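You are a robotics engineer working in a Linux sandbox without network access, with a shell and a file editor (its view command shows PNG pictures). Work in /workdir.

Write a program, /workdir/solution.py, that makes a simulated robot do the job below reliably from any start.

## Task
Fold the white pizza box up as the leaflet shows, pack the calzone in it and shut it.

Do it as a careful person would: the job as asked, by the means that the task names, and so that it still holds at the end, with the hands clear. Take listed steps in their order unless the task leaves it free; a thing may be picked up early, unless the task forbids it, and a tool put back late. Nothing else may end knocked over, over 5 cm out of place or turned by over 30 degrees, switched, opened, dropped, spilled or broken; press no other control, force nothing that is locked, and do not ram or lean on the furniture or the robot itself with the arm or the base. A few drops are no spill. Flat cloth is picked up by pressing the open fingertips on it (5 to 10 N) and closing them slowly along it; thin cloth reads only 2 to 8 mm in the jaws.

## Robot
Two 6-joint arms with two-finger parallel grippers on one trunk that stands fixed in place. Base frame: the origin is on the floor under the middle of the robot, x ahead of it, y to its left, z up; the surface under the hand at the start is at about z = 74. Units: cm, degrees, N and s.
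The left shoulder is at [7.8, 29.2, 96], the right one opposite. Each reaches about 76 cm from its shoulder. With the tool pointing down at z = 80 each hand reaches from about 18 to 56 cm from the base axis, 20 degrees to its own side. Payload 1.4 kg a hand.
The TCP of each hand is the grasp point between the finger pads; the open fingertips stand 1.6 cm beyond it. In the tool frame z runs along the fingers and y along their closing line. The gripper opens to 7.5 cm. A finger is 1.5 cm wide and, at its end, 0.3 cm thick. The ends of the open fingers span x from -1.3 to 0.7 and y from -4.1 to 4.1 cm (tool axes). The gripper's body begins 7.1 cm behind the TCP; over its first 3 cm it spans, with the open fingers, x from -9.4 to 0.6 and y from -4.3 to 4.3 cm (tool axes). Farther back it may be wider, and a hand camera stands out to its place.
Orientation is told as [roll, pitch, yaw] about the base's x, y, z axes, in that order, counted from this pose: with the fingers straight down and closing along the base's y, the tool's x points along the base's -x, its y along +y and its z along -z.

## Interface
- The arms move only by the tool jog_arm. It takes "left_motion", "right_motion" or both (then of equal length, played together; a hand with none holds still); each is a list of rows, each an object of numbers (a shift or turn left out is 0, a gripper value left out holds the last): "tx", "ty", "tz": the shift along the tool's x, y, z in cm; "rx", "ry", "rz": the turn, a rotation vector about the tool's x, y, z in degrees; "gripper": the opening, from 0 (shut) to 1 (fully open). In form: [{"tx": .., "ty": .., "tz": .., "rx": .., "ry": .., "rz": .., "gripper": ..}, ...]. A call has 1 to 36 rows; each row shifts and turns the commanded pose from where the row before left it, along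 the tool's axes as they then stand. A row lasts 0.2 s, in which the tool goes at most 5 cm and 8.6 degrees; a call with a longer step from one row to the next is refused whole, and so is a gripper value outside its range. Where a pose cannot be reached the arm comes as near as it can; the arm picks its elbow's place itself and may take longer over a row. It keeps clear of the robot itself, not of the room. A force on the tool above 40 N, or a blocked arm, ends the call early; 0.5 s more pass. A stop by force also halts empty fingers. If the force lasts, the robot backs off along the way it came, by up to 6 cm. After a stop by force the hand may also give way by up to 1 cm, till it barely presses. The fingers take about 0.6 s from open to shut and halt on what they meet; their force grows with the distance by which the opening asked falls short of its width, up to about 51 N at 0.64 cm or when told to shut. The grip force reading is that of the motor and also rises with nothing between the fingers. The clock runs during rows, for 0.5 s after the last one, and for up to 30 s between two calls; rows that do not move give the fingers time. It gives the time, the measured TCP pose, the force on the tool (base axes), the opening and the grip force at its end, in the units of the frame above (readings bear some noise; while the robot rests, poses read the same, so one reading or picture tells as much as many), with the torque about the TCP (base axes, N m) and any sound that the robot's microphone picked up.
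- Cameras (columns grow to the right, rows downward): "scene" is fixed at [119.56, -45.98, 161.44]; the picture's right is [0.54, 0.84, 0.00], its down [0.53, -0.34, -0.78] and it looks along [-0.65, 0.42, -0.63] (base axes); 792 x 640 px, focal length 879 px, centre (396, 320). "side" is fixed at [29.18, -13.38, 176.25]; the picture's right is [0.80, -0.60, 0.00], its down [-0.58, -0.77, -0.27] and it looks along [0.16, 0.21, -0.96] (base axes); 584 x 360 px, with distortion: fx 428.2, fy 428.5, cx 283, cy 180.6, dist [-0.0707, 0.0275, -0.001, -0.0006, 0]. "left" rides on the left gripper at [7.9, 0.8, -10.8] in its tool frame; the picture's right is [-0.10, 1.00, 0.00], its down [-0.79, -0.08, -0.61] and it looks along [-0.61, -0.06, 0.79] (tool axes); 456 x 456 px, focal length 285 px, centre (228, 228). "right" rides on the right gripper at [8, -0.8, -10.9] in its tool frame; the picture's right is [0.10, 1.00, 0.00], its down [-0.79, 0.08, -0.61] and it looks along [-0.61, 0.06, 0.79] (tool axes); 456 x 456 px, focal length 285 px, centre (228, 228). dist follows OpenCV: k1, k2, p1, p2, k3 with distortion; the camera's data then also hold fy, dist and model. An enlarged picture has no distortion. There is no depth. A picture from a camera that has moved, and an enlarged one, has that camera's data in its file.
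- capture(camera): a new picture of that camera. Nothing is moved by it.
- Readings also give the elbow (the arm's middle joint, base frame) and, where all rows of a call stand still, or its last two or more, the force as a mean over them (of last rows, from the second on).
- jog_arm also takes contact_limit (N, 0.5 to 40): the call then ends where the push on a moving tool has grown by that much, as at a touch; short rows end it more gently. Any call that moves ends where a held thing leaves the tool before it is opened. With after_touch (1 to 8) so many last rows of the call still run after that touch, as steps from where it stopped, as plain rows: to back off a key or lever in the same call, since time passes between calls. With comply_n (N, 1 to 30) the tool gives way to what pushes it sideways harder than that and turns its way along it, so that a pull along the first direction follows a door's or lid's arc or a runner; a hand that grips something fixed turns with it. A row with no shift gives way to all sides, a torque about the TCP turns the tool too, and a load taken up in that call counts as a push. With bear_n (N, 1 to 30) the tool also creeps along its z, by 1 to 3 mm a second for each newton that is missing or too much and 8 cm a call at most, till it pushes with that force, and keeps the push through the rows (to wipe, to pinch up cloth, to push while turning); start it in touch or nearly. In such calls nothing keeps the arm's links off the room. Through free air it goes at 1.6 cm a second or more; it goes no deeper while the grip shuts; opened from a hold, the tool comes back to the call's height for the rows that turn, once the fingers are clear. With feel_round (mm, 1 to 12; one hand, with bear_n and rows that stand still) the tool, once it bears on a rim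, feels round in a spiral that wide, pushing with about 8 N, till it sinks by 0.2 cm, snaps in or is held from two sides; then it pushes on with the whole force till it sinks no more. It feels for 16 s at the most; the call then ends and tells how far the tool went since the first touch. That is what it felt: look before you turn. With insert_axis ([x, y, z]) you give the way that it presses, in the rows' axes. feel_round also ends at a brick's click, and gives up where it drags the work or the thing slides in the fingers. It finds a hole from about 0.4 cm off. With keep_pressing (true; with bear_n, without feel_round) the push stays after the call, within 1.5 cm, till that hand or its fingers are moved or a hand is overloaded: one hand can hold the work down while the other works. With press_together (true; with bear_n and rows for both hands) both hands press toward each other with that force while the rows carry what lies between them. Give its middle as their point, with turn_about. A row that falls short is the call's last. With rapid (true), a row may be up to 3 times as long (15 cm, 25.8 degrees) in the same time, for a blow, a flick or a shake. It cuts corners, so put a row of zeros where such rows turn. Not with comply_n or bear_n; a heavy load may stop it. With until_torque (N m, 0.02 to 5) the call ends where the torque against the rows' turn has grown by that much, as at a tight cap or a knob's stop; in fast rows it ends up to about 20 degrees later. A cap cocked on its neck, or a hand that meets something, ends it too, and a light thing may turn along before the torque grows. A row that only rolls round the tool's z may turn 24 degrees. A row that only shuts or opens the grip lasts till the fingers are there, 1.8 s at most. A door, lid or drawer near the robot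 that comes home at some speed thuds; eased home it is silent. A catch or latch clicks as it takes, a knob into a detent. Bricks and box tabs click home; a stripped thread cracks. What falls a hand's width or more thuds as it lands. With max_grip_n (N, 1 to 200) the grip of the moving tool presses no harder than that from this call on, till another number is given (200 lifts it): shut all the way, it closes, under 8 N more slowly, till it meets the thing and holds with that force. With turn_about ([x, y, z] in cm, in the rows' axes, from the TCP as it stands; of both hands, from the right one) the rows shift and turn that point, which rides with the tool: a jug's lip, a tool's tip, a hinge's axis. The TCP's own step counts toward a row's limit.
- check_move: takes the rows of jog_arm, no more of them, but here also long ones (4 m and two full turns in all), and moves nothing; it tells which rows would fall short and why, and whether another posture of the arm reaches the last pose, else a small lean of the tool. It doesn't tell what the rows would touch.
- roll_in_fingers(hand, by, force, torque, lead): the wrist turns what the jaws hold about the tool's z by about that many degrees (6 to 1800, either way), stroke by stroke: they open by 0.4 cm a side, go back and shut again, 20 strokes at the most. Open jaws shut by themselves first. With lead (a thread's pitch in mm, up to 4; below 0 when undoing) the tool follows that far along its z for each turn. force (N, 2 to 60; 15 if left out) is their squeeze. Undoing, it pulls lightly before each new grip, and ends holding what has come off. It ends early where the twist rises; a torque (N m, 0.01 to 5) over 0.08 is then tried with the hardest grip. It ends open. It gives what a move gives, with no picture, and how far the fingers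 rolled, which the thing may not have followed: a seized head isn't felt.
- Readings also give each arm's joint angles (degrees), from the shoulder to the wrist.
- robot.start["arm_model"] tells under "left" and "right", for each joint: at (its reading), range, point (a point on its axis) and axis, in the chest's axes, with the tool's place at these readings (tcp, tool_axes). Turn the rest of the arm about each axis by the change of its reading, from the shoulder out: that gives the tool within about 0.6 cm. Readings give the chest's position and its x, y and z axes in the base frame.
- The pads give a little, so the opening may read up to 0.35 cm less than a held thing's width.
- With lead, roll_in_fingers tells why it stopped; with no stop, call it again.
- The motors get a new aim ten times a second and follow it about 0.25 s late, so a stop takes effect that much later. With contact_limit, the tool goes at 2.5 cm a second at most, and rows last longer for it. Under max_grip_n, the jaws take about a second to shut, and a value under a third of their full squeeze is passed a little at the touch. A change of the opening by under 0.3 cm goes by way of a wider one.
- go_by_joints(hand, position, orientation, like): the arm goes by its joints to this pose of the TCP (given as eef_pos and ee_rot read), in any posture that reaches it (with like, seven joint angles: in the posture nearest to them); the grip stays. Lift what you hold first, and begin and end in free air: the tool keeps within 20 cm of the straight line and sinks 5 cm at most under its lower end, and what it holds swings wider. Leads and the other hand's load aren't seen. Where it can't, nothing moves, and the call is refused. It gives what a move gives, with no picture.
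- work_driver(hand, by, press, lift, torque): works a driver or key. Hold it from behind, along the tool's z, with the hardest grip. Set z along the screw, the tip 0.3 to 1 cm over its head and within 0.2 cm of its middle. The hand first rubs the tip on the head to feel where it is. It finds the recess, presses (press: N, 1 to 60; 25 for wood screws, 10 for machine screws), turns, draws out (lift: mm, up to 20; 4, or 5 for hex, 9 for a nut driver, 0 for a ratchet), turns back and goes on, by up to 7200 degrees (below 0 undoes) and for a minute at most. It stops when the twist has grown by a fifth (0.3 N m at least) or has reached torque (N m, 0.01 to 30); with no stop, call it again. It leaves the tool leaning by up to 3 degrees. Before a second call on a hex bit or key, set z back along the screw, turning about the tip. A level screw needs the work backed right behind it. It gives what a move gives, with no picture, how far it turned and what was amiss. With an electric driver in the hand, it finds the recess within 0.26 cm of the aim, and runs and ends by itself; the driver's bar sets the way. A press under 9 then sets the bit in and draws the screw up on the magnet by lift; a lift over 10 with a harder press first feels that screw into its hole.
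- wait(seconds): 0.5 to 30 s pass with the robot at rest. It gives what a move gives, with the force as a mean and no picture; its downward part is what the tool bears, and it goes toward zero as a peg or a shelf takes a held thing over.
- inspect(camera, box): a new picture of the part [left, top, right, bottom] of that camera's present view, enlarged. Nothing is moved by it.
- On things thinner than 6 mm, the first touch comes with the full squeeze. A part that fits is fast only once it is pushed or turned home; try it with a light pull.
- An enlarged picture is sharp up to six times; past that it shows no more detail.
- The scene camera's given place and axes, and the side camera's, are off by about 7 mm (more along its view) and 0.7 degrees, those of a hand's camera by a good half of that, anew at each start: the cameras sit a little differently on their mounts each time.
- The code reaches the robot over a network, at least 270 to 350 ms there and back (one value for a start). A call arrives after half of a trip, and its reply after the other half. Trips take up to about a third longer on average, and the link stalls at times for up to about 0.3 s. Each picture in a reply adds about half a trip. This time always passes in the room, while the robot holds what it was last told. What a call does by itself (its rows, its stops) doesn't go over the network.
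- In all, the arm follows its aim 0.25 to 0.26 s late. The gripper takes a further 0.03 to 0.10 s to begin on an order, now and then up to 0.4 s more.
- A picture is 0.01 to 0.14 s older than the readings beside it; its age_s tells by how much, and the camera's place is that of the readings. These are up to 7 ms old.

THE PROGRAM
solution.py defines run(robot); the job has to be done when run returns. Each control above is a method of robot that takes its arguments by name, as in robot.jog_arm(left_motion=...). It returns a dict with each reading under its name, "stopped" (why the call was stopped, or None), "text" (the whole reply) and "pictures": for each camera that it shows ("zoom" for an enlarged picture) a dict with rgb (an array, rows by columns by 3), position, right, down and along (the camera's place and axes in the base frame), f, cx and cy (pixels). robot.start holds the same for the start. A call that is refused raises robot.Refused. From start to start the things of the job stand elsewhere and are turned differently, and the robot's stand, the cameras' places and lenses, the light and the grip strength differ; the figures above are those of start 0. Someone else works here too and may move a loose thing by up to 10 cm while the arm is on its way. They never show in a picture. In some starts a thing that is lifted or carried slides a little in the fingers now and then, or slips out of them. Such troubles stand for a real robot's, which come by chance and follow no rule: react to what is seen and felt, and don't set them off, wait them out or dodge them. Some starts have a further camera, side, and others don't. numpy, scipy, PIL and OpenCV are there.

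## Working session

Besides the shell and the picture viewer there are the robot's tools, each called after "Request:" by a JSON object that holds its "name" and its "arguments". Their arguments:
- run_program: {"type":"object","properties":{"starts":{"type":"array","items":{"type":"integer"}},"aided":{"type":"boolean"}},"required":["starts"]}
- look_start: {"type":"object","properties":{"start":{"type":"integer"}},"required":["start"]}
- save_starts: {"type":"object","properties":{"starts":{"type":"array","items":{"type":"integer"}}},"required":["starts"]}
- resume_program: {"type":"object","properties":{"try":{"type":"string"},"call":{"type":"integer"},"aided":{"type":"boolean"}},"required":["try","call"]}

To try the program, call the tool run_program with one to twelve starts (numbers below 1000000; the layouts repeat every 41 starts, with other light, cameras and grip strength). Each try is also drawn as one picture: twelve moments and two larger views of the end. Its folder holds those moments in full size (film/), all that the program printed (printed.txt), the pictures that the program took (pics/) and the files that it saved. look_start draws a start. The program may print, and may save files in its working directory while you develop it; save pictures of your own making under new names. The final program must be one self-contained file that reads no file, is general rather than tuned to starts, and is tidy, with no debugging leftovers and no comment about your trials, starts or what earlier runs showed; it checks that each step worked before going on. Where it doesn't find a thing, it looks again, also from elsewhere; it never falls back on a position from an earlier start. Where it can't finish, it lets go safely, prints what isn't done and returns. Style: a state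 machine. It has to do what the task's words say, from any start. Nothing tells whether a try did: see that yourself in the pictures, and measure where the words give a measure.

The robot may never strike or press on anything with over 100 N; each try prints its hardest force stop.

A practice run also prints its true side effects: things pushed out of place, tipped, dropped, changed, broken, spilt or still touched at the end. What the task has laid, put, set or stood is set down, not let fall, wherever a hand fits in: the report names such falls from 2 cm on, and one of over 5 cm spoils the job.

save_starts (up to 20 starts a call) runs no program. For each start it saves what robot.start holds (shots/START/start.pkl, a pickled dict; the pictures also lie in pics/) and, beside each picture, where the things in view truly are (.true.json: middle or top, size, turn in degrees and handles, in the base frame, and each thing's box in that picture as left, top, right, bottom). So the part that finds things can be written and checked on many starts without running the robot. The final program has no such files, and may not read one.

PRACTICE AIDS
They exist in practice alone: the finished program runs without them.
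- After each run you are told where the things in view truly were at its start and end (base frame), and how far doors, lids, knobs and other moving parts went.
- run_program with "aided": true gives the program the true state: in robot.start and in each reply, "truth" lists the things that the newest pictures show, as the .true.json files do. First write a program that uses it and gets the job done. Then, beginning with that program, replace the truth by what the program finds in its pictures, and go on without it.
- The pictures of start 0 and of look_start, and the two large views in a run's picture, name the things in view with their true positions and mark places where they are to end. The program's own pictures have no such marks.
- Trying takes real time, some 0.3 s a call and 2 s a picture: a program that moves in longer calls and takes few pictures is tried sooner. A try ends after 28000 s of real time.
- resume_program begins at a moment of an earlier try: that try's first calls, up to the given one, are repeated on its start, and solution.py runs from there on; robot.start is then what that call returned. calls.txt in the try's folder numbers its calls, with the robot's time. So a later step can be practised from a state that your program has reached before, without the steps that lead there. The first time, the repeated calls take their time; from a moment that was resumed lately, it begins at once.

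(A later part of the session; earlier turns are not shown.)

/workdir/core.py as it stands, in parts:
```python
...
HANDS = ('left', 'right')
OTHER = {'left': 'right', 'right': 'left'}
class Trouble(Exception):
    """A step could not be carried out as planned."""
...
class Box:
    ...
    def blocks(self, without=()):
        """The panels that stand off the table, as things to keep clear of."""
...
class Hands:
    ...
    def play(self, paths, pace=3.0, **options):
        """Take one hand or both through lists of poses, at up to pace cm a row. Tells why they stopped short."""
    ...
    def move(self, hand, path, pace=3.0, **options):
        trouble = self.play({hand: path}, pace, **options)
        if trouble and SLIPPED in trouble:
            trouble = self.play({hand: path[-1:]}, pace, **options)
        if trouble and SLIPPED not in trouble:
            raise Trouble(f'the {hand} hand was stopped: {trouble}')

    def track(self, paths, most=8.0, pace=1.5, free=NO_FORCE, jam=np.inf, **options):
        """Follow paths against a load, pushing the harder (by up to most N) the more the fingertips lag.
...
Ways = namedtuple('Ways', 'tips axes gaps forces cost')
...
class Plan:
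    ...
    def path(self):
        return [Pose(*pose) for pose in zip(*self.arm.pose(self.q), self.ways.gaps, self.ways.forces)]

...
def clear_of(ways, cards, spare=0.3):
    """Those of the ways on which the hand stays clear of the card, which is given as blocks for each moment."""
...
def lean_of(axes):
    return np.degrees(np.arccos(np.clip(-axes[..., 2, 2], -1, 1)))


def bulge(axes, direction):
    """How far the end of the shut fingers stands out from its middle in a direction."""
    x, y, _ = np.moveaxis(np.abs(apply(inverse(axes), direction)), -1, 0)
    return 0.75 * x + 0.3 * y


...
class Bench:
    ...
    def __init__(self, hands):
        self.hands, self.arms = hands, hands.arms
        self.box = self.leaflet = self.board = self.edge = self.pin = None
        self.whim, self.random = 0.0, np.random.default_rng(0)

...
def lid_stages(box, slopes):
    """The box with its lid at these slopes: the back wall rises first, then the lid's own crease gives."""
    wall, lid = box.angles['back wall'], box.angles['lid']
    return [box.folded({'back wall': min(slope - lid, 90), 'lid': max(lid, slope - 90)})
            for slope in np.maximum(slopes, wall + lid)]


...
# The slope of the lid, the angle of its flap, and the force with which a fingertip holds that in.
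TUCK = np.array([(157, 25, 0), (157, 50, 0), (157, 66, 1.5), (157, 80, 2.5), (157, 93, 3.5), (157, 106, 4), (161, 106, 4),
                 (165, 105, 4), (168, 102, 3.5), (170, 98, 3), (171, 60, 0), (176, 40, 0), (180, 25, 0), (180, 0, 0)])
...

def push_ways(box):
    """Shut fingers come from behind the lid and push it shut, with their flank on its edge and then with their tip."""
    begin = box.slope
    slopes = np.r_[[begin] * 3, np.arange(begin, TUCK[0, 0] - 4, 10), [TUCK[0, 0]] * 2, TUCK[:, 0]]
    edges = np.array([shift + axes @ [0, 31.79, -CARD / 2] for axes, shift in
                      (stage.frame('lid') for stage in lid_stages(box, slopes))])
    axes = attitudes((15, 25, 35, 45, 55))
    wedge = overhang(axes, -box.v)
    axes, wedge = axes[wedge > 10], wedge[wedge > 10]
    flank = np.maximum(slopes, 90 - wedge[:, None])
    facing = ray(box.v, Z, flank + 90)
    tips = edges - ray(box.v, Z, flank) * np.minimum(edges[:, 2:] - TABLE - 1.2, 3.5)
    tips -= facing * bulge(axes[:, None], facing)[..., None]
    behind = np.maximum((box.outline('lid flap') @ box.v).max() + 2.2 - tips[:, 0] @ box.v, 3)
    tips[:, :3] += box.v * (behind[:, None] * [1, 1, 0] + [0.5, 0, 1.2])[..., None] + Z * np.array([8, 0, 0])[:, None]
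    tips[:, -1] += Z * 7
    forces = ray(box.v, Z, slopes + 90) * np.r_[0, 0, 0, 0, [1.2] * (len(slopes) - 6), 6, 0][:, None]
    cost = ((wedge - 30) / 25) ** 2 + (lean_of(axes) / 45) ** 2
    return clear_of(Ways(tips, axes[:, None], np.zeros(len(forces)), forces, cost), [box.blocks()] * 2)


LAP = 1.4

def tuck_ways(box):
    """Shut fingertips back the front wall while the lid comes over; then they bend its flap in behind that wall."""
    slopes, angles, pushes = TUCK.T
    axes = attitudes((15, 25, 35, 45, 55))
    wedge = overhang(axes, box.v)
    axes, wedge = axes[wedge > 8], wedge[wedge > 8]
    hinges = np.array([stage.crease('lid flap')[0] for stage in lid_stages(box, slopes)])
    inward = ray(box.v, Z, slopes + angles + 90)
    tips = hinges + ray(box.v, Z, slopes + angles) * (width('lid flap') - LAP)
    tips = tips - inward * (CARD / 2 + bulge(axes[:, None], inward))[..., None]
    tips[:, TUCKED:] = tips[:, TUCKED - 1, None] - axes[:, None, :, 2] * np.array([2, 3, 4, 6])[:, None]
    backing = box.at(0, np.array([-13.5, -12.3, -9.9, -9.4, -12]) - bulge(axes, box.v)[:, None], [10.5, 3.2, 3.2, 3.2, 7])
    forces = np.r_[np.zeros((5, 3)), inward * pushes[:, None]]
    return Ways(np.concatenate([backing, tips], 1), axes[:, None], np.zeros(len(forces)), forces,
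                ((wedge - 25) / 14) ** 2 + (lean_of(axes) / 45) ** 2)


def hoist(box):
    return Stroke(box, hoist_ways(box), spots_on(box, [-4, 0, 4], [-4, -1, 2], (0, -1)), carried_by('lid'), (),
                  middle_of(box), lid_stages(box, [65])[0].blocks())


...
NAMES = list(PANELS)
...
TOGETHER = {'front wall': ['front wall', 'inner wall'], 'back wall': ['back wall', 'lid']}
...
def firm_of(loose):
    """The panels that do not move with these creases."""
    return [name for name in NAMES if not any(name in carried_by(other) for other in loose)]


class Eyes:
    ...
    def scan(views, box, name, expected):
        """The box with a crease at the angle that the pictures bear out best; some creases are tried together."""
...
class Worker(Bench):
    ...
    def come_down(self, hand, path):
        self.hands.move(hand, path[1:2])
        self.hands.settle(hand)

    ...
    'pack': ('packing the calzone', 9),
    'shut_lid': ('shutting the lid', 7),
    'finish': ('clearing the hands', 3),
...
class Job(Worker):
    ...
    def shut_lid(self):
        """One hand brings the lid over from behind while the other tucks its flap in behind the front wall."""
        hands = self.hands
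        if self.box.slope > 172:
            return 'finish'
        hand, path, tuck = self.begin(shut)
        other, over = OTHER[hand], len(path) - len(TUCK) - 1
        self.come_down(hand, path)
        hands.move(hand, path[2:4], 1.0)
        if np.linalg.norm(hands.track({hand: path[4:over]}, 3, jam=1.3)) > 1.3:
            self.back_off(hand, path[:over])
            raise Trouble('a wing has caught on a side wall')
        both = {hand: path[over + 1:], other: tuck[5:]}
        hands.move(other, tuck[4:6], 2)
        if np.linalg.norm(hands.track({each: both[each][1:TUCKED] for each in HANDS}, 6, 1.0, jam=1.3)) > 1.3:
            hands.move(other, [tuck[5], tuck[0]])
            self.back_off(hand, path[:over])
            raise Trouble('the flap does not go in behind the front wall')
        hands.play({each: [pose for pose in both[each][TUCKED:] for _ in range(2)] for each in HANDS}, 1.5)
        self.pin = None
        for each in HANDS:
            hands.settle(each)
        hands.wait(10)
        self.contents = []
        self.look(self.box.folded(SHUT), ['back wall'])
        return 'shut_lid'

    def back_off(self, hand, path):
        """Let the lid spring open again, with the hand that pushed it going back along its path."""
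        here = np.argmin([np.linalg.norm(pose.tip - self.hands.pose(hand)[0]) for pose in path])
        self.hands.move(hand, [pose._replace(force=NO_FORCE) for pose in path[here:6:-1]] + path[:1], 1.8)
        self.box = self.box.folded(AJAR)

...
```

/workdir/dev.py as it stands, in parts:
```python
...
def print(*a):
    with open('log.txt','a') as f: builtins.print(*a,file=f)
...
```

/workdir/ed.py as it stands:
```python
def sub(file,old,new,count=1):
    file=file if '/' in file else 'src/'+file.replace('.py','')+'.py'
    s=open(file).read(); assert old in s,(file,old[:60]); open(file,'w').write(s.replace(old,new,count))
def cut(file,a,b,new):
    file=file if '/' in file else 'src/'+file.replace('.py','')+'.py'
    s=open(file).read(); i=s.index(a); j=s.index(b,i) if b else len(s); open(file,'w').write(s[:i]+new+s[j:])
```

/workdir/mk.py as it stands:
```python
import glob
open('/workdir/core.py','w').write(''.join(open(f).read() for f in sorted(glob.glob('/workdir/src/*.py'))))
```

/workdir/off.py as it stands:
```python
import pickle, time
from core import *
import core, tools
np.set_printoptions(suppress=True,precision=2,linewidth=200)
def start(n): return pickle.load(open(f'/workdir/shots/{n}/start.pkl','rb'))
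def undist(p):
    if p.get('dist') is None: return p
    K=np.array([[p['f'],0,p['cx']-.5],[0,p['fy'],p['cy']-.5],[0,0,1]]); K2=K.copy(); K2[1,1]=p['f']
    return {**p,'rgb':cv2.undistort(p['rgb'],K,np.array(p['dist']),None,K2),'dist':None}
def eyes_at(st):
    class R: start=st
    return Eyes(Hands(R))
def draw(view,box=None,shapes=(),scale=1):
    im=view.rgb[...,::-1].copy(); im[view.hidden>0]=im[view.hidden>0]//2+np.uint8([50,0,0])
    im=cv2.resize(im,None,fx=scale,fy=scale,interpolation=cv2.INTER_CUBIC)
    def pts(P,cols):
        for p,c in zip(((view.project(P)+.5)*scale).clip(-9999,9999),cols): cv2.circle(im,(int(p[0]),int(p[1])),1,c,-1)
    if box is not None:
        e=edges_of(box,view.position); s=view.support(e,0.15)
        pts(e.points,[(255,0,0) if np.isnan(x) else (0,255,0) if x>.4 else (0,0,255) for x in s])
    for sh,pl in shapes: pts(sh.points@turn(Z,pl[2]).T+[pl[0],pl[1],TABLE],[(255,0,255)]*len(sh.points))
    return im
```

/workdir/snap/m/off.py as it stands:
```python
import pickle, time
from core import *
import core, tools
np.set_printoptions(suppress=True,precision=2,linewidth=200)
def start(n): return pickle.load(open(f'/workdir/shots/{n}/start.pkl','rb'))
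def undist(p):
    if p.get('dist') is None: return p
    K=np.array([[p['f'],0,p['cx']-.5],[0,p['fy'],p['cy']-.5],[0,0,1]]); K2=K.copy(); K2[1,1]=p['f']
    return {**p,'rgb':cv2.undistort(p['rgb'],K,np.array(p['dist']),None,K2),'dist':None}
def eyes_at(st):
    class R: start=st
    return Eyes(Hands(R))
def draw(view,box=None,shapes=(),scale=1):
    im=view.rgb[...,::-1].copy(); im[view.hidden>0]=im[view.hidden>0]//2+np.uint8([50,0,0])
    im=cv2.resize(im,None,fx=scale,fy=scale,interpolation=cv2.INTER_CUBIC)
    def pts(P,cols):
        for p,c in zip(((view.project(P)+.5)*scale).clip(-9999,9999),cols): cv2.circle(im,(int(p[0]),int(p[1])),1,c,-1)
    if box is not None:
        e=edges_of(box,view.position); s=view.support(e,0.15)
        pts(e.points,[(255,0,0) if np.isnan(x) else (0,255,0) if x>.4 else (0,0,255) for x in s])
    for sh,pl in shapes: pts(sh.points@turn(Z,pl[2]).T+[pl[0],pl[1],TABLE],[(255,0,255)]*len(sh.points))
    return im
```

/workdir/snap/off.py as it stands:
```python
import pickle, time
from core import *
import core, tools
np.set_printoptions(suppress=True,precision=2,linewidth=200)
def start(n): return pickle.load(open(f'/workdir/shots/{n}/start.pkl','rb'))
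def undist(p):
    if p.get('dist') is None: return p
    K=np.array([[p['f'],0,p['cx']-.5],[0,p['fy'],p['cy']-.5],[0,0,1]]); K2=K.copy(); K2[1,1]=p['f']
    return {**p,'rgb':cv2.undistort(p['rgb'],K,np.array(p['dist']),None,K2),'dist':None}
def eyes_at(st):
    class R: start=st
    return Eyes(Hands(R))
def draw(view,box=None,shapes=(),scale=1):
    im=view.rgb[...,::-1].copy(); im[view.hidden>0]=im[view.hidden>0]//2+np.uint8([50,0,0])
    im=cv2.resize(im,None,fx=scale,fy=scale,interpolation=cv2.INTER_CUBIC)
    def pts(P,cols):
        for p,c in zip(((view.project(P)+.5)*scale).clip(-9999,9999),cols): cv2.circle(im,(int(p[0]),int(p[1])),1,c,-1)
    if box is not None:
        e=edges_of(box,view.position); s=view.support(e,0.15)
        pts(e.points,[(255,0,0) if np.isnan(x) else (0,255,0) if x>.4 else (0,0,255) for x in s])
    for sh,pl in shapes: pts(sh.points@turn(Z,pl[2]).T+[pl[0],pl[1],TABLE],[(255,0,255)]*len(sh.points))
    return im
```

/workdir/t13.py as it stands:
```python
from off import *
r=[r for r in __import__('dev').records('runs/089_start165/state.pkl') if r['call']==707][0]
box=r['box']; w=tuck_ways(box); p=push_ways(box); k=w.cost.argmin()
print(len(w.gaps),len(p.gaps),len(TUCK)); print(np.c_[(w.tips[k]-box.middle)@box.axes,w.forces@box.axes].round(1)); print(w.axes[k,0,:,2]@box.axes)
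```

```bash
cd /workdir; cat > e1.py <<'EOF'
from ed import *
cut('g_folds','TUCK = np.array','def push_ways','''TUCK = np.array([(157, 45, 0), (157, 62, 1), (157, 78, 2.5), (157, 93, 3.5), (157, 108, 4), (161, 110, 4), (164, 110, 4),
                 (167.5, 106, 3.5), (171, 0, 0), (176, 0, 0), (180, 0, 0), (180, 0, 0)])
TUCKED = 8


''')
sub('g_folds',"[TUCK[0, 0]] * 2, TUCK[:, 0]]","[TUCK[0, 0]] * 3, TUCK[:, 0]]")
sub('g_folds',"np.array([-13.5, -12.3, -9.9, -9.4, -12]) - bulge(axes, box.v)[:, None], [10.5, 3.2, 3.2, 3.2, 7])","np.array([-13.5, -12.3, -9.9, -9.4, -12, -12]) - bulge(axes, box.v)[:, None], [10.5, 3.2, 3.2, 3.2, 7, 12])")
sub('g_folds',"np.r_[np.zeros((5, 3)), inward","np.r_[np.zeros((6, 3)), inward")
sub('g_folds',"LAP = 1.4","LAP = 1.5")
cut('k_job','        other, over = OTHER[hand]','        self.pin = None\n        for each in HANDS','''        other, over = OTHER[hand], len(path) - len(TUCK) - 2
        self.come_down(hand, path)
        hands.move(hand, path[2:4], 1.0)
        if np.linalg.norm(hands.track({hand: path[4:over]}, 3, jam=1.3)) > 1.3:
            self.back_off(hand, path[:over])
            raise Trouble('a wing has caught on a side wall')
        both = {hand: path[-len(TUCK):], other: tuck[-len(TUCK):]}
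        hands.move(other, tuck[4:6], 2)
        if np.linalg.norm(hands.track({each: both[each][:TUCKED] for each in HANDS}, 6, 1.0, jam=1.3)) > 1.3:
            hands.move(other, [tuck[5], tuck[0]])
            self.back_off(hand, path[:over])
            raise Trouble('the flap does not go in behind the front wall')
        hands.play({each: [pose for pose in both[each][TUCKED:] for _ in range(2)] for each in HANDS}, 1.5)
''')
EOF
python3 e1.py; python3 mk.py; python3 t13.py
```

```text
18 33 12
[[ -0.  -14.2  10.5   0.    0.    0. ]
 [  0.  -13.    3.2   0.    0.    0. ]
 [ -0.  -10.6   3.2   0.    0.    0. ]
 [  0.  -10.1   3.2   0.    0.    0. ]
 [ -0.  -12.7   7.    0.    0.    0. ]
 [ -0.  -12.7  12.    0.    0.    0. ]
 [  0.   -9.6  11.3   0.    0.    0. ]
 [  0.   -9.3  10.7   0.    0.6  -0.8]
 [  0.   -9.   10.1   0.    2.   -1.4]
 [  0.   -8.5   9.7   0.    3.3  -1.2]
 [ -0.   -7.9   9.4  -0.    4.   -0.3]
 [  0.   -8.1   8.1  -0.    4.    0.1]
 [  0.   -8.2   7.2  -0.    4.    0.3]
 [ -0.   -8.5   6.2   0.    3.5   0.2]
 [  0.3  -9.3   8.    0.    0.    0. ]
 [  0.4  -9.7   8.9   0.    0.    0. ]
 [  0.5 -10.1   9.8   0.    0.    0. ]
 [  0.8 -10.9  11.6   0.    0.    0. ]]
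[-0.14  0.4  -0.91]
```

Request:
{"name": "resume_program", "arguments": {"try": "089_start165", "call": 707, "aided": true}}

```text
start 165: the program ran to its end; ended at 1507 s after 87 calls; force stops 0; side effects: none; picture: runs/090_start165/film.png
truly, at the start (base frame, cm): white pizza box middle [46.9, 19.1, 74.1], turned 75.0 degrees; calzone middle [69.1, -7.4, 76.7], turned 170.0 degrees; white pizza box inside top [46.7, 19.2, 74.3], turned 75.0 degrees; white pizza box back wall middle [35.5, 22.2, 74.1], turned to -0.0 degrees (shut 90.0, open 0.0); white pizza box left back ear middle [32.6, 11.3, 74.1], turned to 0.0 degrees (shut 90.0, open 0.0); white pizza box lid middle [24.6, 25.2, 74.1], turned to 0.0 degrees (shut 90.0, open 0.0); white pizza box right back ear middle [38.5, 33.1, 74.1], turned to 0.0 degrees (shut 90.0, open 0.0); white pizza box left lid wing middle [21.5, 15.4, 74.1], turned to 0.0 degrees (shut 90.0, open 0.0); white pizza box left side middle [43.9, 8.2, 74.1], turned to 0.0 degrees (shut 90.0, open 0.0); white pizza box right lid wing middle [26.9, 35.2, 74.1], turned to 0.0 degrees (shut 90.0, open 0.0); white pizza box right side middle [49.9, 30.0, 74.1], turned to 0.0 degrees (shut 90.0, open 0.0); white pizza box lid flap middle [14.1, 28.0, 74.1], turned to 0.0 degrees (shut 90.0, open 0.0); white pizza box front wall middle [58.3, 16.0, 74.1], turned to -0.0 degrees (shut 90.0, open 0.0); white pizza box left front ear middle [55.3, 5.1, 74.1], turned to -0.0 degrees (shut 90.0, open 0.0); white pizza box wall top middle [61.2, 15.2, 74.1], turned to -0.0 degrees (shut 90.0, open 0.0); white pizza box right front ear middle [61.2, 26.9, 74.1], turned to -0.0 degrees (shut 90.0, open 0.0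)
truly, at the end (base frame, cm): white pizza box middle [40.7, 1.8, 74.1], turned 15.0 degrees; calzone middle [40.9, 1.0, 75.8], turned -76.0 degrees; white pizza box inside top [40.7, 2.0, 74.3], turned 15.0 degrees; white pizza box wall top middle [42.9, -6.7, 79.5], turned to 87.5 degrees (shut 90.0, open 0.0); white pizza box front wall middle [43.0, -7.1, 76.8], turned to 89.5 degrees (shut 90.0, open 0.0); white pizza box inner wall middle [42.8, -6.4, 76.9], turned to 91.8 degrees (shut 90.0, open 0.0); white pizza box right front ear middle [48.5, -5.3, 76.8], turned to 89.6 degrees (shut 90.0, open 0.0); white pizza box left front ear middle [37.4, -8.2, 76.8], turned to 89.6 degrees (shut 90.0, open 0.0); white pizza box right side middle [49.1, 4.0, 76.8], turned to 89.2 degrees (shut 90.0, open 0.0); white pizza box left side middle [32.3, -0.3, 76.8], turned to 89.4 degrees (shut 90.0, open 0.0); white pizza box lid flap middle [38.4, 10.7, 97.5], turned to -6.5 degrees (shut 90.0, open 0.0); white pizza box right lid wing middle [46.2, 12.4, 86.7], turned to 96.7 degrees (shut 90.0, open 0.0); white pizza box left lid wing middle [30.6, 8.3, 86.7], turned to 92.2 degrees (shut 90.0, open 0.0); white pizza box lid middle [38.0, 12.4, 86.8], turned to 49.7 degrees (shut 90.0, open 0.0); white pizza box right back ear middle [44.1, 11.9, 76.8], turned to 88.5 degrees (shut 90.0, open 0.0); white pizza box left back ear middle [32.9, 9.0, 76.8], turned to 89.1 degrees (shut 90.0, open 0.0)
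truly, parts that move: white pizza box back wall turns from 90 (shut) to 0 (open) degrees: -0 at the start, -0.1 to 90.5 on the way, 50.9 at the end; white pizza box left back ear turns from 90 (shut) to 0 (open) degrees: 0 at the start, -48.2 to 150 on the way, 89.1 at the end; white pizza box lid turns from 90 (shut) to 0 (open) degrees: 0 at the start, -3.4 to 79.5 on the way, 49.7 at the end; white pizza box right back ear turns from 90 (shut) to 0 (open) degrees: 0 at the start, -27.5 to 157.2 on the way, 88.5 at the end; white pizza box left lid wing turns from 90 (shut) to 0 (open) degrees: 0 at the start, 0 to 161.1 on the way, 92.2 at the end; white pizza box left side turns from 90 (shut) to 0 (open) degrees: 0 at the start, 0 to 151.7 on the way, 89.4 at the end; white pizza box right lid wing turns from 90 (shut) to 0 (open) degrees: 0 at the start, 0 to 162 on the way, 96.7 at the end; white pizza box right side turns from 90 (shut) to 0 (open) degrees: 0 at the start, 0 to 146.1 on the way, 89.2 at the end
```

```bash
cd /workdir; cat runs/090_start165/log.txt | cut -c1-200; tail -n +14 runs/090_start165/trace.txt | sed 's/ rot([^)]*)//g; s/ w0.00//g; s/shut_lid //' | cut -c1-200
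```

```text
#707 t1383 cpu0 SHUT_LID
   aim 1v Ellw+4 r c0.4 z(-0.1 0.4 -0.9) d(-0.1 0.1 0.0)
   aim 1v err(0.1 0.3 0.2) l c0.6 z(-0.1 -0.6 -0.8) d(-0.1 0.0 0.3)
   look 7v Ebw+36 El+18 Erlw-7 Erbe+6 BAD box(40.8 2.2 14.8) fw=90 wt=88 iw=92 bw=51 l=50 lf=-6 ls=89 llw=92 lfe=90 lbe=89 rs=89 rlw=97 rfe=90 rbe=88
#789 t1488 cpu21 SHUT_LID
   aim 4v Ebw+36 El+18 Erlw-7 Erbe+6 BAD r c1.0 z(-0.2 0.6 -0.8)
Trouble while shutting the lid: the box is not as it was
STOPPED
END t1505 cpu22 calls 794 pics 47
739 l goal(0.0 4.4 18.5) lag(0.0 0.1 -0.1) f(0 -1 -1) | l20 b(-0.2 -0.3 -0.2) 
741 l goal(0.0 2.1 17.4) lag(0.0 -0.0 -0.1) f(1 -1 -1) | l29 b(-0.2 -0.3 -0.5) 
743 l goal(0.0 0.0 15.9) lag(0.1 -0.1 -0.2) f(1 -1 -2) | l39 b(-0.2 -0.3 -0.2) 
745 l goal(0.0 -1.7 14.1) lag(-0.2 -0.5 -0.4) f(1 -1 -2) | l48 lf22 b(0.1 0.0 2.7) 
747 l goal(0.0 -1.7 14.1) lag(-0.2 -0.3 0.1) f(1 -3 -3) | bw88 l54 lf10 b(0.1 0.0 2.7) 
749 l goal(0.0 -3.0 12.1) lag(-0.1 -0.0 -0.0) f(0 -3 -3) | bw90 l60 lf-42 b(-0.0 0.1 2.7) 
751 l goal(0.0 -3.5 11.2) lag(0.2 0.2 0.4) f(0 -3 -3) | l67 lf-6 b(-0.1 -0.0 2.7) 
753 r goal(-0.2 -12.8 12.0) lag(0.2 -0.0 0.8) f(0 0 0) | b(-0.1 -0.0 2.7) 
755 l goal(0.0 -3.5 11.2) lag(0.0 0.0 0.4) f(0 -0 -1) r goal(-0.2 -9.7 11.3) lag(0.1 0.7 0.4) f(0 0 0) | bw88 l70 lf-10 b(-0.1 -0.0 2.7) 
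757 l goal(0.0 -3.5 11.2) lag(0.1 -0.0 0.3) f(-0 0 -0) r goal(-0.2 -9.7 11.3) lag(0.1 0.4 0.4) f(0 1 0) | bw86 l72 lf-13 b(-0.1 -0.0 2.7) 
759 l goal(0.0 -3.5 11.2) lag(0.2 -0.0 0.2) f(-0 1 0) r goal(-0.2 -9.7 11.3) lag(0.0 0.1 0.1) f(0 2 1) | lf-16 b(-0.1 -0.0 2.7) 
761 l goal(0.0 -3.5 11.2) lag(0.1 -0.1 0.1) f(0 1 1) r goal(-0.2 -9.4 10.7) lag(-0.1 -0.1 -0.3) f(0 2 0) | lf-19 b(-0.1 -0.0 2.7) 
763 l goal(0.0 -3.5 11.2) lag(0.1 -0.0 -0.1) f(0 1 1) r goal(-0.2 -9.0 10.2) lag(-0.0 -0.6 -0.2) f(0 4 -1) | lf-24 b(-0.0 0.1 2.7) 
765 l goal(0.0 -3.5 11.2) lag(0.1 -0.0 -0.1) f(0 0 0) r goal(-0.2 -9.0 10.2) lag(0.1 -0.5 -0.0) f(0 3 -1) | b(-0.0 0.1 2.7) 
767 l goal(0.0 -3.5 11.2) lag(0.0 -0.0 -0.1) f(0 0 0) r goal(-0.2 -8.5 9.7) lag(-0.0 -0.3 -0.3) f(0 3 -0) | b(-0.0 0.1 2.7) 
769 l goal(0.0 -3.5 11.2) lag(0.0 -0.0 -0.1) f(1 -0 -0) r goal(-0.2 -7.9 9.4) lag(0.0 -0.4 -0.3) f(0 3 0) | lf-33 b(-0.0 0.1 2.7) 
771 l goal(0.0 -3.5 11.2) lag(0.0 -0.0 -0.1) f(1 -0 -0) r goal(-0.2 -7.9 9.4) lag(0.0 -0.4 -0.2) f(0 3 -0) | b(-0.0 0.1 2.7) 
773 l goal(0.0 -3.8 10.3) lag(-0.0 -0.1 -0.4) f(1 -0 -1) r goal(-0.2 -8.1 8.2) lag(-0.1 -0.2 -0.3) f(0 2 0) | l74 lf-31 rbe89 b(-0.0 0.2 2.3) 
775 l goal(0.0 -4.0 9.7) lag(-0.1 -0.0 -0.3) f(1 -1 -2) r goal(-0.2 -8.2 7.3) lag(-0.1 -0.2 -0.2) f(0 2 0) | l76 lf-36 b(0.1 0.1 2.3) 
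777 l goal(0.0 -4.3 8.9) lag(-0.0 0.1 -0.2) f(1 -2 -2) r goal(-0.2 -8.5 6.2) lag(-0.1 0.2 0.1) f(0 1 -0) | l80 b(0.1 0.1 2.3) 
779 l goal(0.0 -4.7 13.1) lag(0.0 -0.1 0.3) f(0 0 0) r goal(0.6 -10.9 11.7) lag(0.3 0.3 1.0) f(0 0 0) | l70 lf-7 b(-0.3 0.8 3.3) 
```

```bash
cd /workdir; sed -n 1,235p src/i_eyes.py; grep -n "def hand_balls" -B22 -A14 src/b_arm.py
```

```text
# ---------------------------------------------------------------- fitting the box and the cameras to the pictures

# How far off things may be: a camera's mount (degrees and cm), an arm's joints and their sag, and a single picture.
FIXED_DOUBT = np.repeat([0.7, 0.9], 3)
HAND_DOUBT = np.r_[np.repeat([0.4, 0.4], 3), 1.5, 3, 3, 3, 2, 2, 0.01, 0.3, 0.4, 0.8, 1.0, 0.8]
HAND_SLACK, FIXED_SLACK = np.repeat([0.3, 0.1], 3), np.repeat([0.1, 0.07], 3)
# What of a hand covers its own camera's picture, and which of an arm's balls make up one solid part.
PALM_ROW = 0.7
FINGER_CORNERS = np.array([(0.9, -0.25, 0.3), (0.9, 0.6, 0.3), (0.9, 2.5, -7.0), (0.9, 2.5, -9), (-0.9, -0.25, 0.3),
                           (-7, -0.25, -7.5)])
ARM_PARTS = [np.r_[:5], np.r_[5:10], np.r_[10:15], np.r_[14:16, 19:22], np.r_[16:19], np.r_[21:27], np.r_[27:32]]
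TOGETHER = {'front wall': ['front wall', 'inner wall'], 'back wall': ['back wall', 'lid']}
# A fit of the box: the panels that the pictures leave in doubt, and the share of its edges that they show.
Fit = namedtuple('Fit', 'box unsure share')


def spins(axes, points):
    """Twists for a turn of one degree about each of these lines."""
    return np.radians(np.concatenate([axes, np.cross(points, axes)], -1))


def freedoms(axes, point):
    """Twists for turns about three axes through a point, and for shifts along them."""
    return np.r_[spins(axes.T, point), np.c_[np.zeros((3, 3)), axes.T]]


def numbers_of(box):
    return np.r_[box.middle[:2], box.yaw, [box.angles[name] for name in NAMES[1:]]]


def box_from(numbers):
    return Box(numbers[:2], numbers[2], dict(zip(NAMES[1:], numbers[3:].tolist())))


def firm_of(loose):
    """The panels that do not move with these creases."""
    return [name for name in NAMES if not any(name in carried_by(other) for other in loose)]


class Eyes:
    """The cameras, and what has been learnt about their errors and those of the arms that carry them."""

    def __init__(self, hands):
        self.hands, self.arms, start = hands, hands.arms, hands.robot.start
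        self.fixed = {name: View(name, picture) for name, picture in start['pictures'].items() if name not in HANDS}
        self.errors = {**{name: np.zeros(6) for name in self.fixed}, **{hand: np.zeros(18) for hand in HANDS}}
        self.mounts = {}
        for hand, arm in self.arms.items():
            position, axes = View(hand, start['pictures'][hand]).given
            tip, tool_axes = arm.pose(arm.angles(start[f'{hand}_joint angles']))
            self.mounts[hand] = (position - tip) @ tool_axes, tool_axes.T @ axes

    def mounted(self, hand, tip, axes):
        """The place and the axes of a hand's camera."""
        (offset, mount), errors = self.mounts[hand], self.errors[hand]
        return tip + apply(axes, offset + errors[3:6]), axes @ from_vector(errors[:3]) @ mount

    def place(self, view):
        errors = self.errors[view.camera]
        if view.camera in HANDS:
            arm = self.arms[view.camera]
            points, lines, tip, axes = arm.chain(view.read + arm.error(view.read))
            position, turned = self.mounted(view.camera, tip, axes)
            joints = spins(lines, points)
            view.twists = np.r_[freedoms(axes, position), joints, joints * arm.load(view.read)[:, None]]
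            view.pivot = points[4]
        else:
            position, turned = view.given[0] + errors[3:], from_vector(errors[:3]) @ view.given[1]
            view.twists = freedoms(np.eye(3), position)
            view.pivot = position + turned[:, 2] * (TABLE - position[2]) / turned[2, 2]
        spin = from_vector(view.slack[:3])
        view.position, view.axes = view.pivot + spin @ (position - view.pivot) + view.slack[3:], spin @ turned

    def take(self, camera, blocks=(), points=None):
        """A new picture; of a fixed camera, the part round these points."""
        robot, hands = self.hands.robot, self.hands
        if camera in HANDS:
            picture = hands.note(robot.capture(camera=camera))['pictures'][camera]
        else:
            whole = self.fixed[camera]
            size = np.array(whole.rgb.shape[1::-1])
            pixels = np.array([(0, 0), size]) if points is None else whole.project(points).clip(0, size)
            half = size * np.clip((np.ptp(pixels, axis=0) / size).max() / 2 + 0.02, 0.1, 0.5)
            middle = np.clip((pixels.min(0) + pixels.max(0)) / 2, half, size - half)
            part = np.r_[middle - half, middle + half].round().astype(int).tolist()
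            picture = hands.note(robot.inspect(camera=camera, box=part))['pictures']['zoom']
        return self.view_of(camera, picture, blocks)

    def view_of(self, camera, picture, blocks):
        """A picture that has just been taken, without the parts that the robot and these blocks cover."""
        view = View(camera, picture, self.hands.read(camera) if camera in HANDS else None)
        self.place(view)
        for hand, arm in self.arms.items():
            q, gap = self.hands.joints(hand), self.hands.opening(hand)
            if hand == camera:
                tip, axes = arm.pose(q)
                view.hidden[int(len(view.hidden) * PALM_ROW):] = 1
                for side in (1, -1):
                    view.hide(tip + ((FINGER_CORNERS + Y * gap / 2) * [1, side, 1]) @ axes.T)
            else:
                balls = arm.balls(q, gap)
                for part in ARM_PARTS:
                    view.hide_balls(balls[part], RADII[part])
        view.hide_blocks([BEAM, MAST, *blocks])
        return view

    def solve(self, views, box, expected, doubt, scale, learn=False):
        """The box that best fits the views' matches and what is expected, and how far off it may still be."""
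        cameras = list(self.errors) if learn else []
        doubts = [doubt] + [HAND_DOUBT if name in HANDS else FIXED_DOUBT for name in cameras]
        doubts += [HAND_SLACK if view.camera in HANDS else FIXED_SLACK for view in views]
        ends = np.cumsum([len(part) for part in doubts])
        columns = [slice(end - len(part), end) for end, part in zip(ends, doubts)]
        doubts = np.concatenate(doubts)
        for width_now in scale * np.array([4, 2, 1, 1]):
            now = np.concatenate([numbers_of(box) - numbers_of(expected)] + [self.errors[name] for name in cameras]
                                 + [view.slack for view in views])
            normal, pull = np.diag(doubts ** -2.0), -now / doubts ** 2
            axes, shifts = frames_of(box)
            creases = [box.crease(name) for name in NAMES[1:]]
            twists = np.r_[freedoms(np.eye(3), box.middle)[[3, 4, 2]],
                           [spins(np.cross(out, fold), hinge) for hinge, out, fold in creases]]
            for view, own in zip(views, columns[1 + len(cameras):]):
                panels, flat, planes, weights = view.matches
                points, planes = shifts[panels] + apply(axes[panels], flat), planes @ view.axes.T
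                misses, lines = dot(planes, points - view.position), np.c_[np.cross(points, planes), planes]
                slopes = np.zeros((len(misses), len(doubts)))
                slopes[:, columns[0]] = lines @ twists.T * np.c_[np.ones((len(misses), 3)), CARRIES[panels]]
                slopes[:, own] = -lines @ freedoms(np.eye(3), view.pivot).T
                if learn:
                    slopes[:, columns[1 + cameras.index(view.camera)]] = -lines @ view.twists.T
                noise = 0.1 + 1.2 * np.linalg.norm(points - view.position, axis=-1) / view.f
                weights = weights / noise ** 2 / (1 + (misses / width_now) ** 2) ** 2
                normal += slopes.T @ (slopes * weights[:, None])
                pull -= slopes.T @ (weights * misses)
            now = now + np.linalg.solve(normal, pull)
            box = box_from(numbers_of(expected) + now[columns[0]])
            for name, part in zip(cameras, columns[1:]):
                self.errors[name] = now[part]
            for hand, arm in self.arms.items():
                arm.offsets, arm.sag = self.errors[hand][6:12], self.errors[hand][12:]
            for view, own in zip(views, columns[1 + len(cameras):]):
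                view.slack = now[own]
                self.place(view)
        return box, np.sqrt(np.diag(np.linalg.inv(normal)))[columns[0]]

    def agreement(self, views, box, names=NAMES):
        """For each panel, how many edge points should show, and how many do."""
        due, shown = np.zeros((2, len(NAMES)))
        for view in views:
            edges = edges_of(box, view.position, names)
            support = view.support(edges, 0.15)
            weights = edges.weights * np.isfinite(support)
            due += np.bincount(edges.panels, weights, len(NAMES))
            shown += np.bincount(edges.panels, weights * np.nan_to_num(support), len(NAMES))
        return due, shown

    def refine(self, views, box, expected, doubt, reaches, names=NAMES, learn=False):
        for reach in reaches:
            for view in views:
                view.match(box, reach, names)
            box, left = self.solve(views, box, expected, doubt, reach / 2, learn)
        return box, left

    @staticmethod
    def scan(views, box, name, expected):
        """The box with a crease at the angle that the pictures bear out best; some creases are tried together."""
        if name == 'front wall':
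            trials = [front_folded(box, wall, slope - wall) for wall in range(0, 75, 6) for slope in range(0, 230, 7)
                      if -4 < slope - wall < 100 + wall] + [box.folded(LATCHED)]
        elif name == 'back wall':
            trials = [box.folded({name: wall, 'lid': slope - wall}) for wall in range(0, 95, 11)
                      for slope in range(0, 185, 4) if -10 < slope - wall < min(100, wall + 30)]
        else:
            trials = [box.folded({name: angle}) for angle in np.arange(-49, 137, 3.5)]

        names, reach, usual = (NAMES, 0.3, 0.7) if name in TOGETHER else (carried_by(name), 0.2, 0.4)

        def merit(trial):
            score = -2 * np.log1p((numbers_of(trial) - numbers_of(expected))[3:] ** 2 / 20 ** 2).sum()
            for view in views:
                edges = edges_of(trial, view.position, names)
                score += np.nansum(edges.weights * (view.support(edges, reach) - usual))
            return score + 12 * (trial is box)

        return max(trials + [box] * (name in TOGETHER), key=merit)

    def borne_out(self, views, box, name):
        """Whether the pictures show a panel, with those that hang on it, where this box has them."""
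        due, shown = self.agreement(views, box, carried_by(name))
        return shown.sum() > max(6, 0.45 * due.sum())

    def locate(self, views, expected, loose=(), start=None, shift=0.6):
        """Fit the box, which may have shifted a little, and whose loose creases may be far from what is expected."""
        doubt = np.r_[shift, shift, 3 * shift, [0.7] * (len(NAMES) - 1)]
        self.relax(views)
        box, _ = self.refine(views, start or expected, start or expected, doubt, (2 * shift, shift, 0.3), firm_of(loose))
        placed, scanned = Box(box.middle, box.yaw, expected.angles), []
        doubt[3:] = [0.3 if name in expected.settled else 1.0 if abs(expected.angles[name]) < 3 else 2.5
                     for name in NAMES[1:]]
        found = loose
        for name in loose:
            box = self.scan(views, box, name, expected)
        for _ in range(2):
            scanned += [crease for name in found for crease in TOGETHER.get(name, [name])]
            doubt[3:][np.isin(NAMES[1:], scanned)] = 25
            placed = placed.folded({'wall top': box.angles['wall top']})
            box, left = self.refine(views, box, placed, doubt, (0.4, 0.25))
            due, shown = self.agreement(views, box)
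            share, count, found = shown.sum() / (due.sum() + 5), shown.sum(), []
            for name, d, s in zip(NAMES, due, shown):
                if d > 12 and s < 0.3 * d and share > 0.4 and name not in (*scanned, *box.settled, 'base', 'wall top'):
                    trial = self.scan(views, box, name, expected)
                    if self.borne_out(views, trial, name):
                        box, found = trial, found + [name]
            if not found:
                break
        unsure = [name for k, name in enumerate(NAMES[1:]) if name in scanned and not (name in FRONT and box.latched)
                  and (left[k + 3] > 2.2 + 2 * (name in FRONT) or not self.borne_out(views, box, name))]
        if share < 0.5 or count < 20 or left[:2].max() > 0.25:
            unsure = ['base']
        return Fit(box.folded(LATCHED) if box.latched else box, unsure, share)

    def search(self, views, expected, loose):
        """Fit the box, which may be a good way from where it is expected."""
        fits = []
        for view in views:
            edges = edges_of(expected, view.position, firm_of(loose))
            shape = Shape((edges.points - expected.middle)[::3] @ expected.axes, edges.across[::3] @ expected.axes)
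            place, score = hunt([view], [view.channel(WHITE, 1.5)], shape, numbers_of(expected)[:3], (14, 14, 35), 1)
            if score > 0.03:
                fits.append(self.locate(views, expected, loose, Box(place, place[2], expected.angles)))
        best = max(fits, key=lambda fit: fit.share, default=Fit(expected, ['base'], 0))
6-MIDDLE = np.array([0, 0, 0, 0, 90.0, 0])
7-DOWN = np.diag([-1.0, 1.0, -1.0])
8-TIP = 1.6
9-NO_FORCE = np.zeros(3)
10-JAWS = 7.5
11-# Spots on the hand, in tool axes from the middle between the fingertips.
12-FINGERTIPS, HEEL = np.zeros(3), np.array([-9.2, 0, -8.9])
13-STIFFNESS = np.array([75, 75, 75, 13, 12, 10.0])
14-# The robot takes an arm for blocked when a joint is about 10 degrees from where it is told to be.
15-MOST_STRAIN = 7.5
16-NEAREST_WRIST = 11.0
17-# Balls (x, y, z, radius) round the hand, in tool axes from the middle between the fingertips.
18-FINGER = np.array([(-0.2, 0, -0.6, 0.6), (-0.8, 0.2, -2.2, 1.2), (-1.7, 0.5, -4.4, 2.0), (-1.2, 0.8, -7.2, 1.8),
19-                   (-4.6, 0.8, -7.2, 1.8)])
20-PALM = np.array([(-1.6, 3.0, -10.3, 2.4), (-1.6, -3.0, -10.3, 2.4), (-7.2, 3.0, -10.3, 2.4), (-7.2, -3.0, -10.3, 2.4),
21-                 (-4.4, 0, -12.0, 3.6), (-4.4, 0, -17.5, 3.6), (1.5, 0, -14.5, 1.3), (4.8, 0, -14.0, 1.3),
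22-                 (8.6, 0, -13.2, 2.2)])
23-LINK_RADII = np.array([4.5, 3.8, 4.6, 3.2, 3.2, 3.2, 3.2, 3.6, 4.4, 3.4, 3.4, 3.4, 3.4])
24-RADII = np.r_[FINGER[:, 3], FINGER[:, 3], PALM[:, 3], LINK_RADII]
25-FINGER_BALLS = 2 * len(FINGER)
26-
27-
28:def hand_balls(tip, axes, gap):
29-    half = np.asarray(gap, float)[..., None, None] / 2 * Y
30-    finger = FINGER[:, :3] + half
31-    return tip[..., None, :] + np.concatenate([finger, finger * [1, -1, 1], PALM[:, :3] + 0 * half], -2) @ inverse(axes)
32-
33-
34-class Arm:
35-    """Kinematics of one arm. A pose is the point between the fingertips and the tool's axes."""
36-
37-    def __init__(self, start, hand):
38-        self.name, model = hand, start['arm_model'][hand]
39-        mirror = np.sign(model['axis'][0][2])
40-        self.signs = np.array([mirror, 1, 1, 1, mirror, mirror])
41-        at = self.angles(model['at'])
42-        points = np.array(model['point'])[JOINTS] + start['chest position']
```

```bash
cd /workdir; cat > e1.py <<'EOF'
from ed import *
cut('g_folds','    return Ways(np.concatenate([backing, tips], 1)','def hoist(box)','''    ways = Ways(np.concatenate([backing, tips], 1), axes[:, None], np.zeros(len(forces)), forces,
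                ((wedge - 25) / 14) ** 2 + (lean_of(axes) / 45) ** 2)
    coming = [block for stage in lid_stages(box, np.linspace(105, slopes[0], 8)) for block in stage.blocks(firm_of(['lid']))]
    return clear_of(ways, [[]] * 3 + [coming] * 2, 0.8)


''')
sub('i_eyes',"def scan(views, box, name, expected):","def scan(views, box, name, expected, unknown=()):")
sub('i_eyes',"(NAMES, 0.3, 0.7) if name in TOGETHER","(firm_of(unknown), 0.3, 0.7) if name in TOGETHER")
sub('i_eyes',"""        for name in loose:
            box = self.scan(views, box, name, expected)""","""        for k, name in enumerate(loose):
            box = self.scan(views, box, name, expected, loose[k + 1:])""")
EOF
python3 e1.py; python3 mk.py; python3 t13.py | tail -1; cat t2.py | head -40; cat >> t13.py <<'EOF'
for k in np.argsort(w.cost)[:12]: print(w.cost[k].round(2),(w.axes[k,0,:,2]@box.axes).round(2),(w.axes[k,0,:,0]@box.axes).round(2))
print(len(w.cost))
EOF
python3 t13.py | tail -13
```

```text
[ 0.11  0.56 -0.82]
from replay import *
for folder in sys.argv[2:]:
  o=offset_of(folder)
  for r in records(folder+'/views.pkl'):
    if r['kind']!='look' or r['true'] is None: continue
    if sys.argv[1]!='all' and not any(k in l for l in r['loose'] for k in sys.argv[1].split(',')): continue
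    e,views=load(folder,r,o); X=box_from(r['expected']); T=box_from(r['true']); loose=['back wall' if l=='lid' else l for l in r['loose']]
    X=X.folded({k:T.angles[k] for k in X.settled if 'ear' in k})
    if X.latched: X=X.folded(LATCHED)
    out=''
    for n in range(2+len(e.fixed),len(views)+1):
        t=time.process_time(); fit=e.locate(views[:n],X,loose); out+=f" | {n}v{line(fit.box,r)} {[short(u) for u in fit.unsure] or ''} s{fit.share:.2f} {time.process_time()-t:.0f}s"
        if not fit.unsure: break
    if sys.argv[1]!='all' or line(fit.box,r) or fit.unsure: print(folder[-6:],r['call'],[short(l) for l in loose],[round(T.angles[k]) for l in loose for k in TOGETHER.get(l,[l])],out,flush=True)
0.61 [ 0.11  0.56 -0.82] [0.56 0.64 0.52]
0.61 [ 0.11  0.56 -0.82] [-0.71  0.62  0.33]
0.62 [-0.19  0.54 -0.82] [-0.27  0.77  0.57]
0.65 [-0.19  0.54 -0.82] [-0.64  0.56  0.52]
0.68 [ 0.11  0.56 -0.82] [0.89 0.31 0.33]
0.73 [ 0.11  0.56 -0.82] [0.16 0.8  0.57]
0.74 [-0.19  0.54 -0.82] [0.62 0.71 0.33]
0.75 [ 0.11  0.56 -0.82] [-0.28  0.81  0.52]
0.75 [-0.19  0.54 -0.82] [0.95 0.32 0.  ]
0.76 [ 0.11  0.56 -0.82] [-0.98  0.19  0.  ]
0.89 [-0.19  0.54 -0.82] [-0.93  0.18  0.33]
1.0 [ 0.46  0.53 -0.71] [0.15 0.74 0.65]
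60
```

Request:
{"name": "resume_program", "arguments": {"try": "089_start165", "call": 707, "aided": true}}

```text
start 165: the program ran to its end; ended at 1467 s after 75 calls; force stops 0; side effects: takeout box lid is still touched; picture: runs/091_start165/film.png
truly, at the start (base frame, cm): white pizza box middle [46.9, 19.1, 74.1], turned 75.0 degrees; calzone middle [69.1, -7.4, 76.7], turned 170.0 degrees; white pizza box inside top [46.7, 19.2, 74.3], turned 75.0 degrees; white pizza box back wall middle [35.5, 22.2, 74.1], turned to -0.0 degrees (shut 90.0, open 0.0); white pizza box left back ear middle [32.6, 11.3, 74.1], turned to 0.0 degrees (shut 90.0, open 0.0); white pizza box lid middle [24.6, 25.2, 74.1], turned to 0.0 degrees (shut 90.0, open 0.0); white pizza box right back ear middle [38.5, 33.1, 74.1], turned to 0.0 degrees (shut 90.0, open 0.0); white pizza box left lid wing middle [21.5, 15.4, 74.1], turned to 0.0 degrees (shut 90.0, open 0.0); white pizza box left side middle [43.9, 8.2, 74.1], turned to 0.0 degrees (shut 90.0, open 0.0); white pizza box right lid wing middle [26.9, 35.2, 74.1], turned to 0.0 degrees (shut 90.0, open 0.0); white pizza box right side middle [49.9, 30.0, 74.1], turned to 0.0 degrees (shut 90.0, open 0.0); white pizza box lid flap middle [14.1, 28.0, 74.1], turned to 0.0 degrees (shut 90.0, open 0.0); white pizza box front wall middle [58.3, 16.0, 74.1], turned to -0.0 degrees (shut 90.0, open 0.0); white pizza box left front ear middle [55.3, 5.1, 74.1], turned to -0.0 degrees (shut 90.0, open 0.0); white pizza box wall top middle [61.2, 15.2, 74.1], turned to -0.0 degrees (shut 90.0, open 0.0); white pizza box right front ear middle [61.2, 26.9, 74.1], turned to -0.0 degrees (shut 90.0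, open 0.0)
truly, at the end (base frame, cm): white pizza box middle [40.8, 2.3, 74.1], turned 11.0 degrees; calzone middle [40.9, 1.4, 75.8], turned -79.0 degrees; white pizza box inside top [40.8, 2.4, 74.3], turned 11.0 degrees; white pizza box lid flap middle [42.3, -5.7, 86.0], turned to 45.6 degrees (shut 90.0, open 0.0); white pizza box lid middle [40.5, 4.0, 83.1], turned to 70.0 degrees (shut 90.0, open 0.0); white pizza box wall top middle [42.4, -6.4, 79.5], turned to 87.3 degrees (shut 90.0, open 0.0); white pizza box front wall middle [42.5, -6.8, 76.8], turned to 89.5 degrees (shut 90.0, open 0.0); white pizza box inner wall middle [42.3, -6.1, 76.9], turned to 91.9 degrees (shut 90.0, open 0.0); white pizza box left front ear middle [36.8, -7.5, 76.8], turned to 89.6 degrees (shut 90.0, open 0.0); white pizza box right lid wing middle [48.5, 4.3, 81.4], turned to 96.9 degrees (shut 90.0, open 0.0); white pizza box left lid wing middle [32.7, 1.3, 81.4], turned to 92.2 degrees (shut 90.0, open 0.0); white pizza box right side middle [49.3, 3.9, 76.8], turned to 89.1 degrees (shut 90.0, open 0.0); white pizza box left side middle [32.3, 0.7, 76.8], turned to 89.4 degrees (shut 90.0, open 0.0); white pizza box back wall middle [39.1, 11.5, 76.8], turned to 85.0 degrees (shut 90.0, open 0.0); white pizza box left back ear middle [33.5, 9.9, 76.8], turned to 89.7 degrees (shut 90.0, open 0.0); serving board middle [69.1, -7.3, 74.6], turned 80.0 degrees
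truly, parts that move: white pizza box back wall turns from 90 (shut) to 0 (open) degrees: -0 at the start, -0 to 90.5 on the way, 85 at the end; white pizza box left back ear turns from 90 (shut) to 0 (open) degrees: 0 at the start, 0 to 90.1 on the way, 89.7 at the end; white pizza box lid turns from 90 (shut) to 0 (open) degrees: 0 at the start, -2.5 to 81.1 on the way, 70 at the end; white pizza box right back ear turns from 90 (shut) to 0 (open) degrees: 0 at the start, 0 to 93.1 on the way, 89.7 at the end; white pizza box left lid wing turns from 90 (shut) to 0 (open) degrees: 0 at the start, 0 to 92.2 on the way, 92.2 at the end; white pizza box left side turns from 90 (shut) to 0 (open) degrees: 0 at the start, 0 to 89.5 on the way, 89.4 at the end; white pizza box right lid wing turns from 90 (shut) to 0 (open) degrees: 0 at the start, 0 to 97.2 on the way, 96.9 at the end; white pizza box right side turns from 90 (shut) to 0 (open) degrees: 0 at the start, 0 to 89.1 on the way, 89.1 at the end
```

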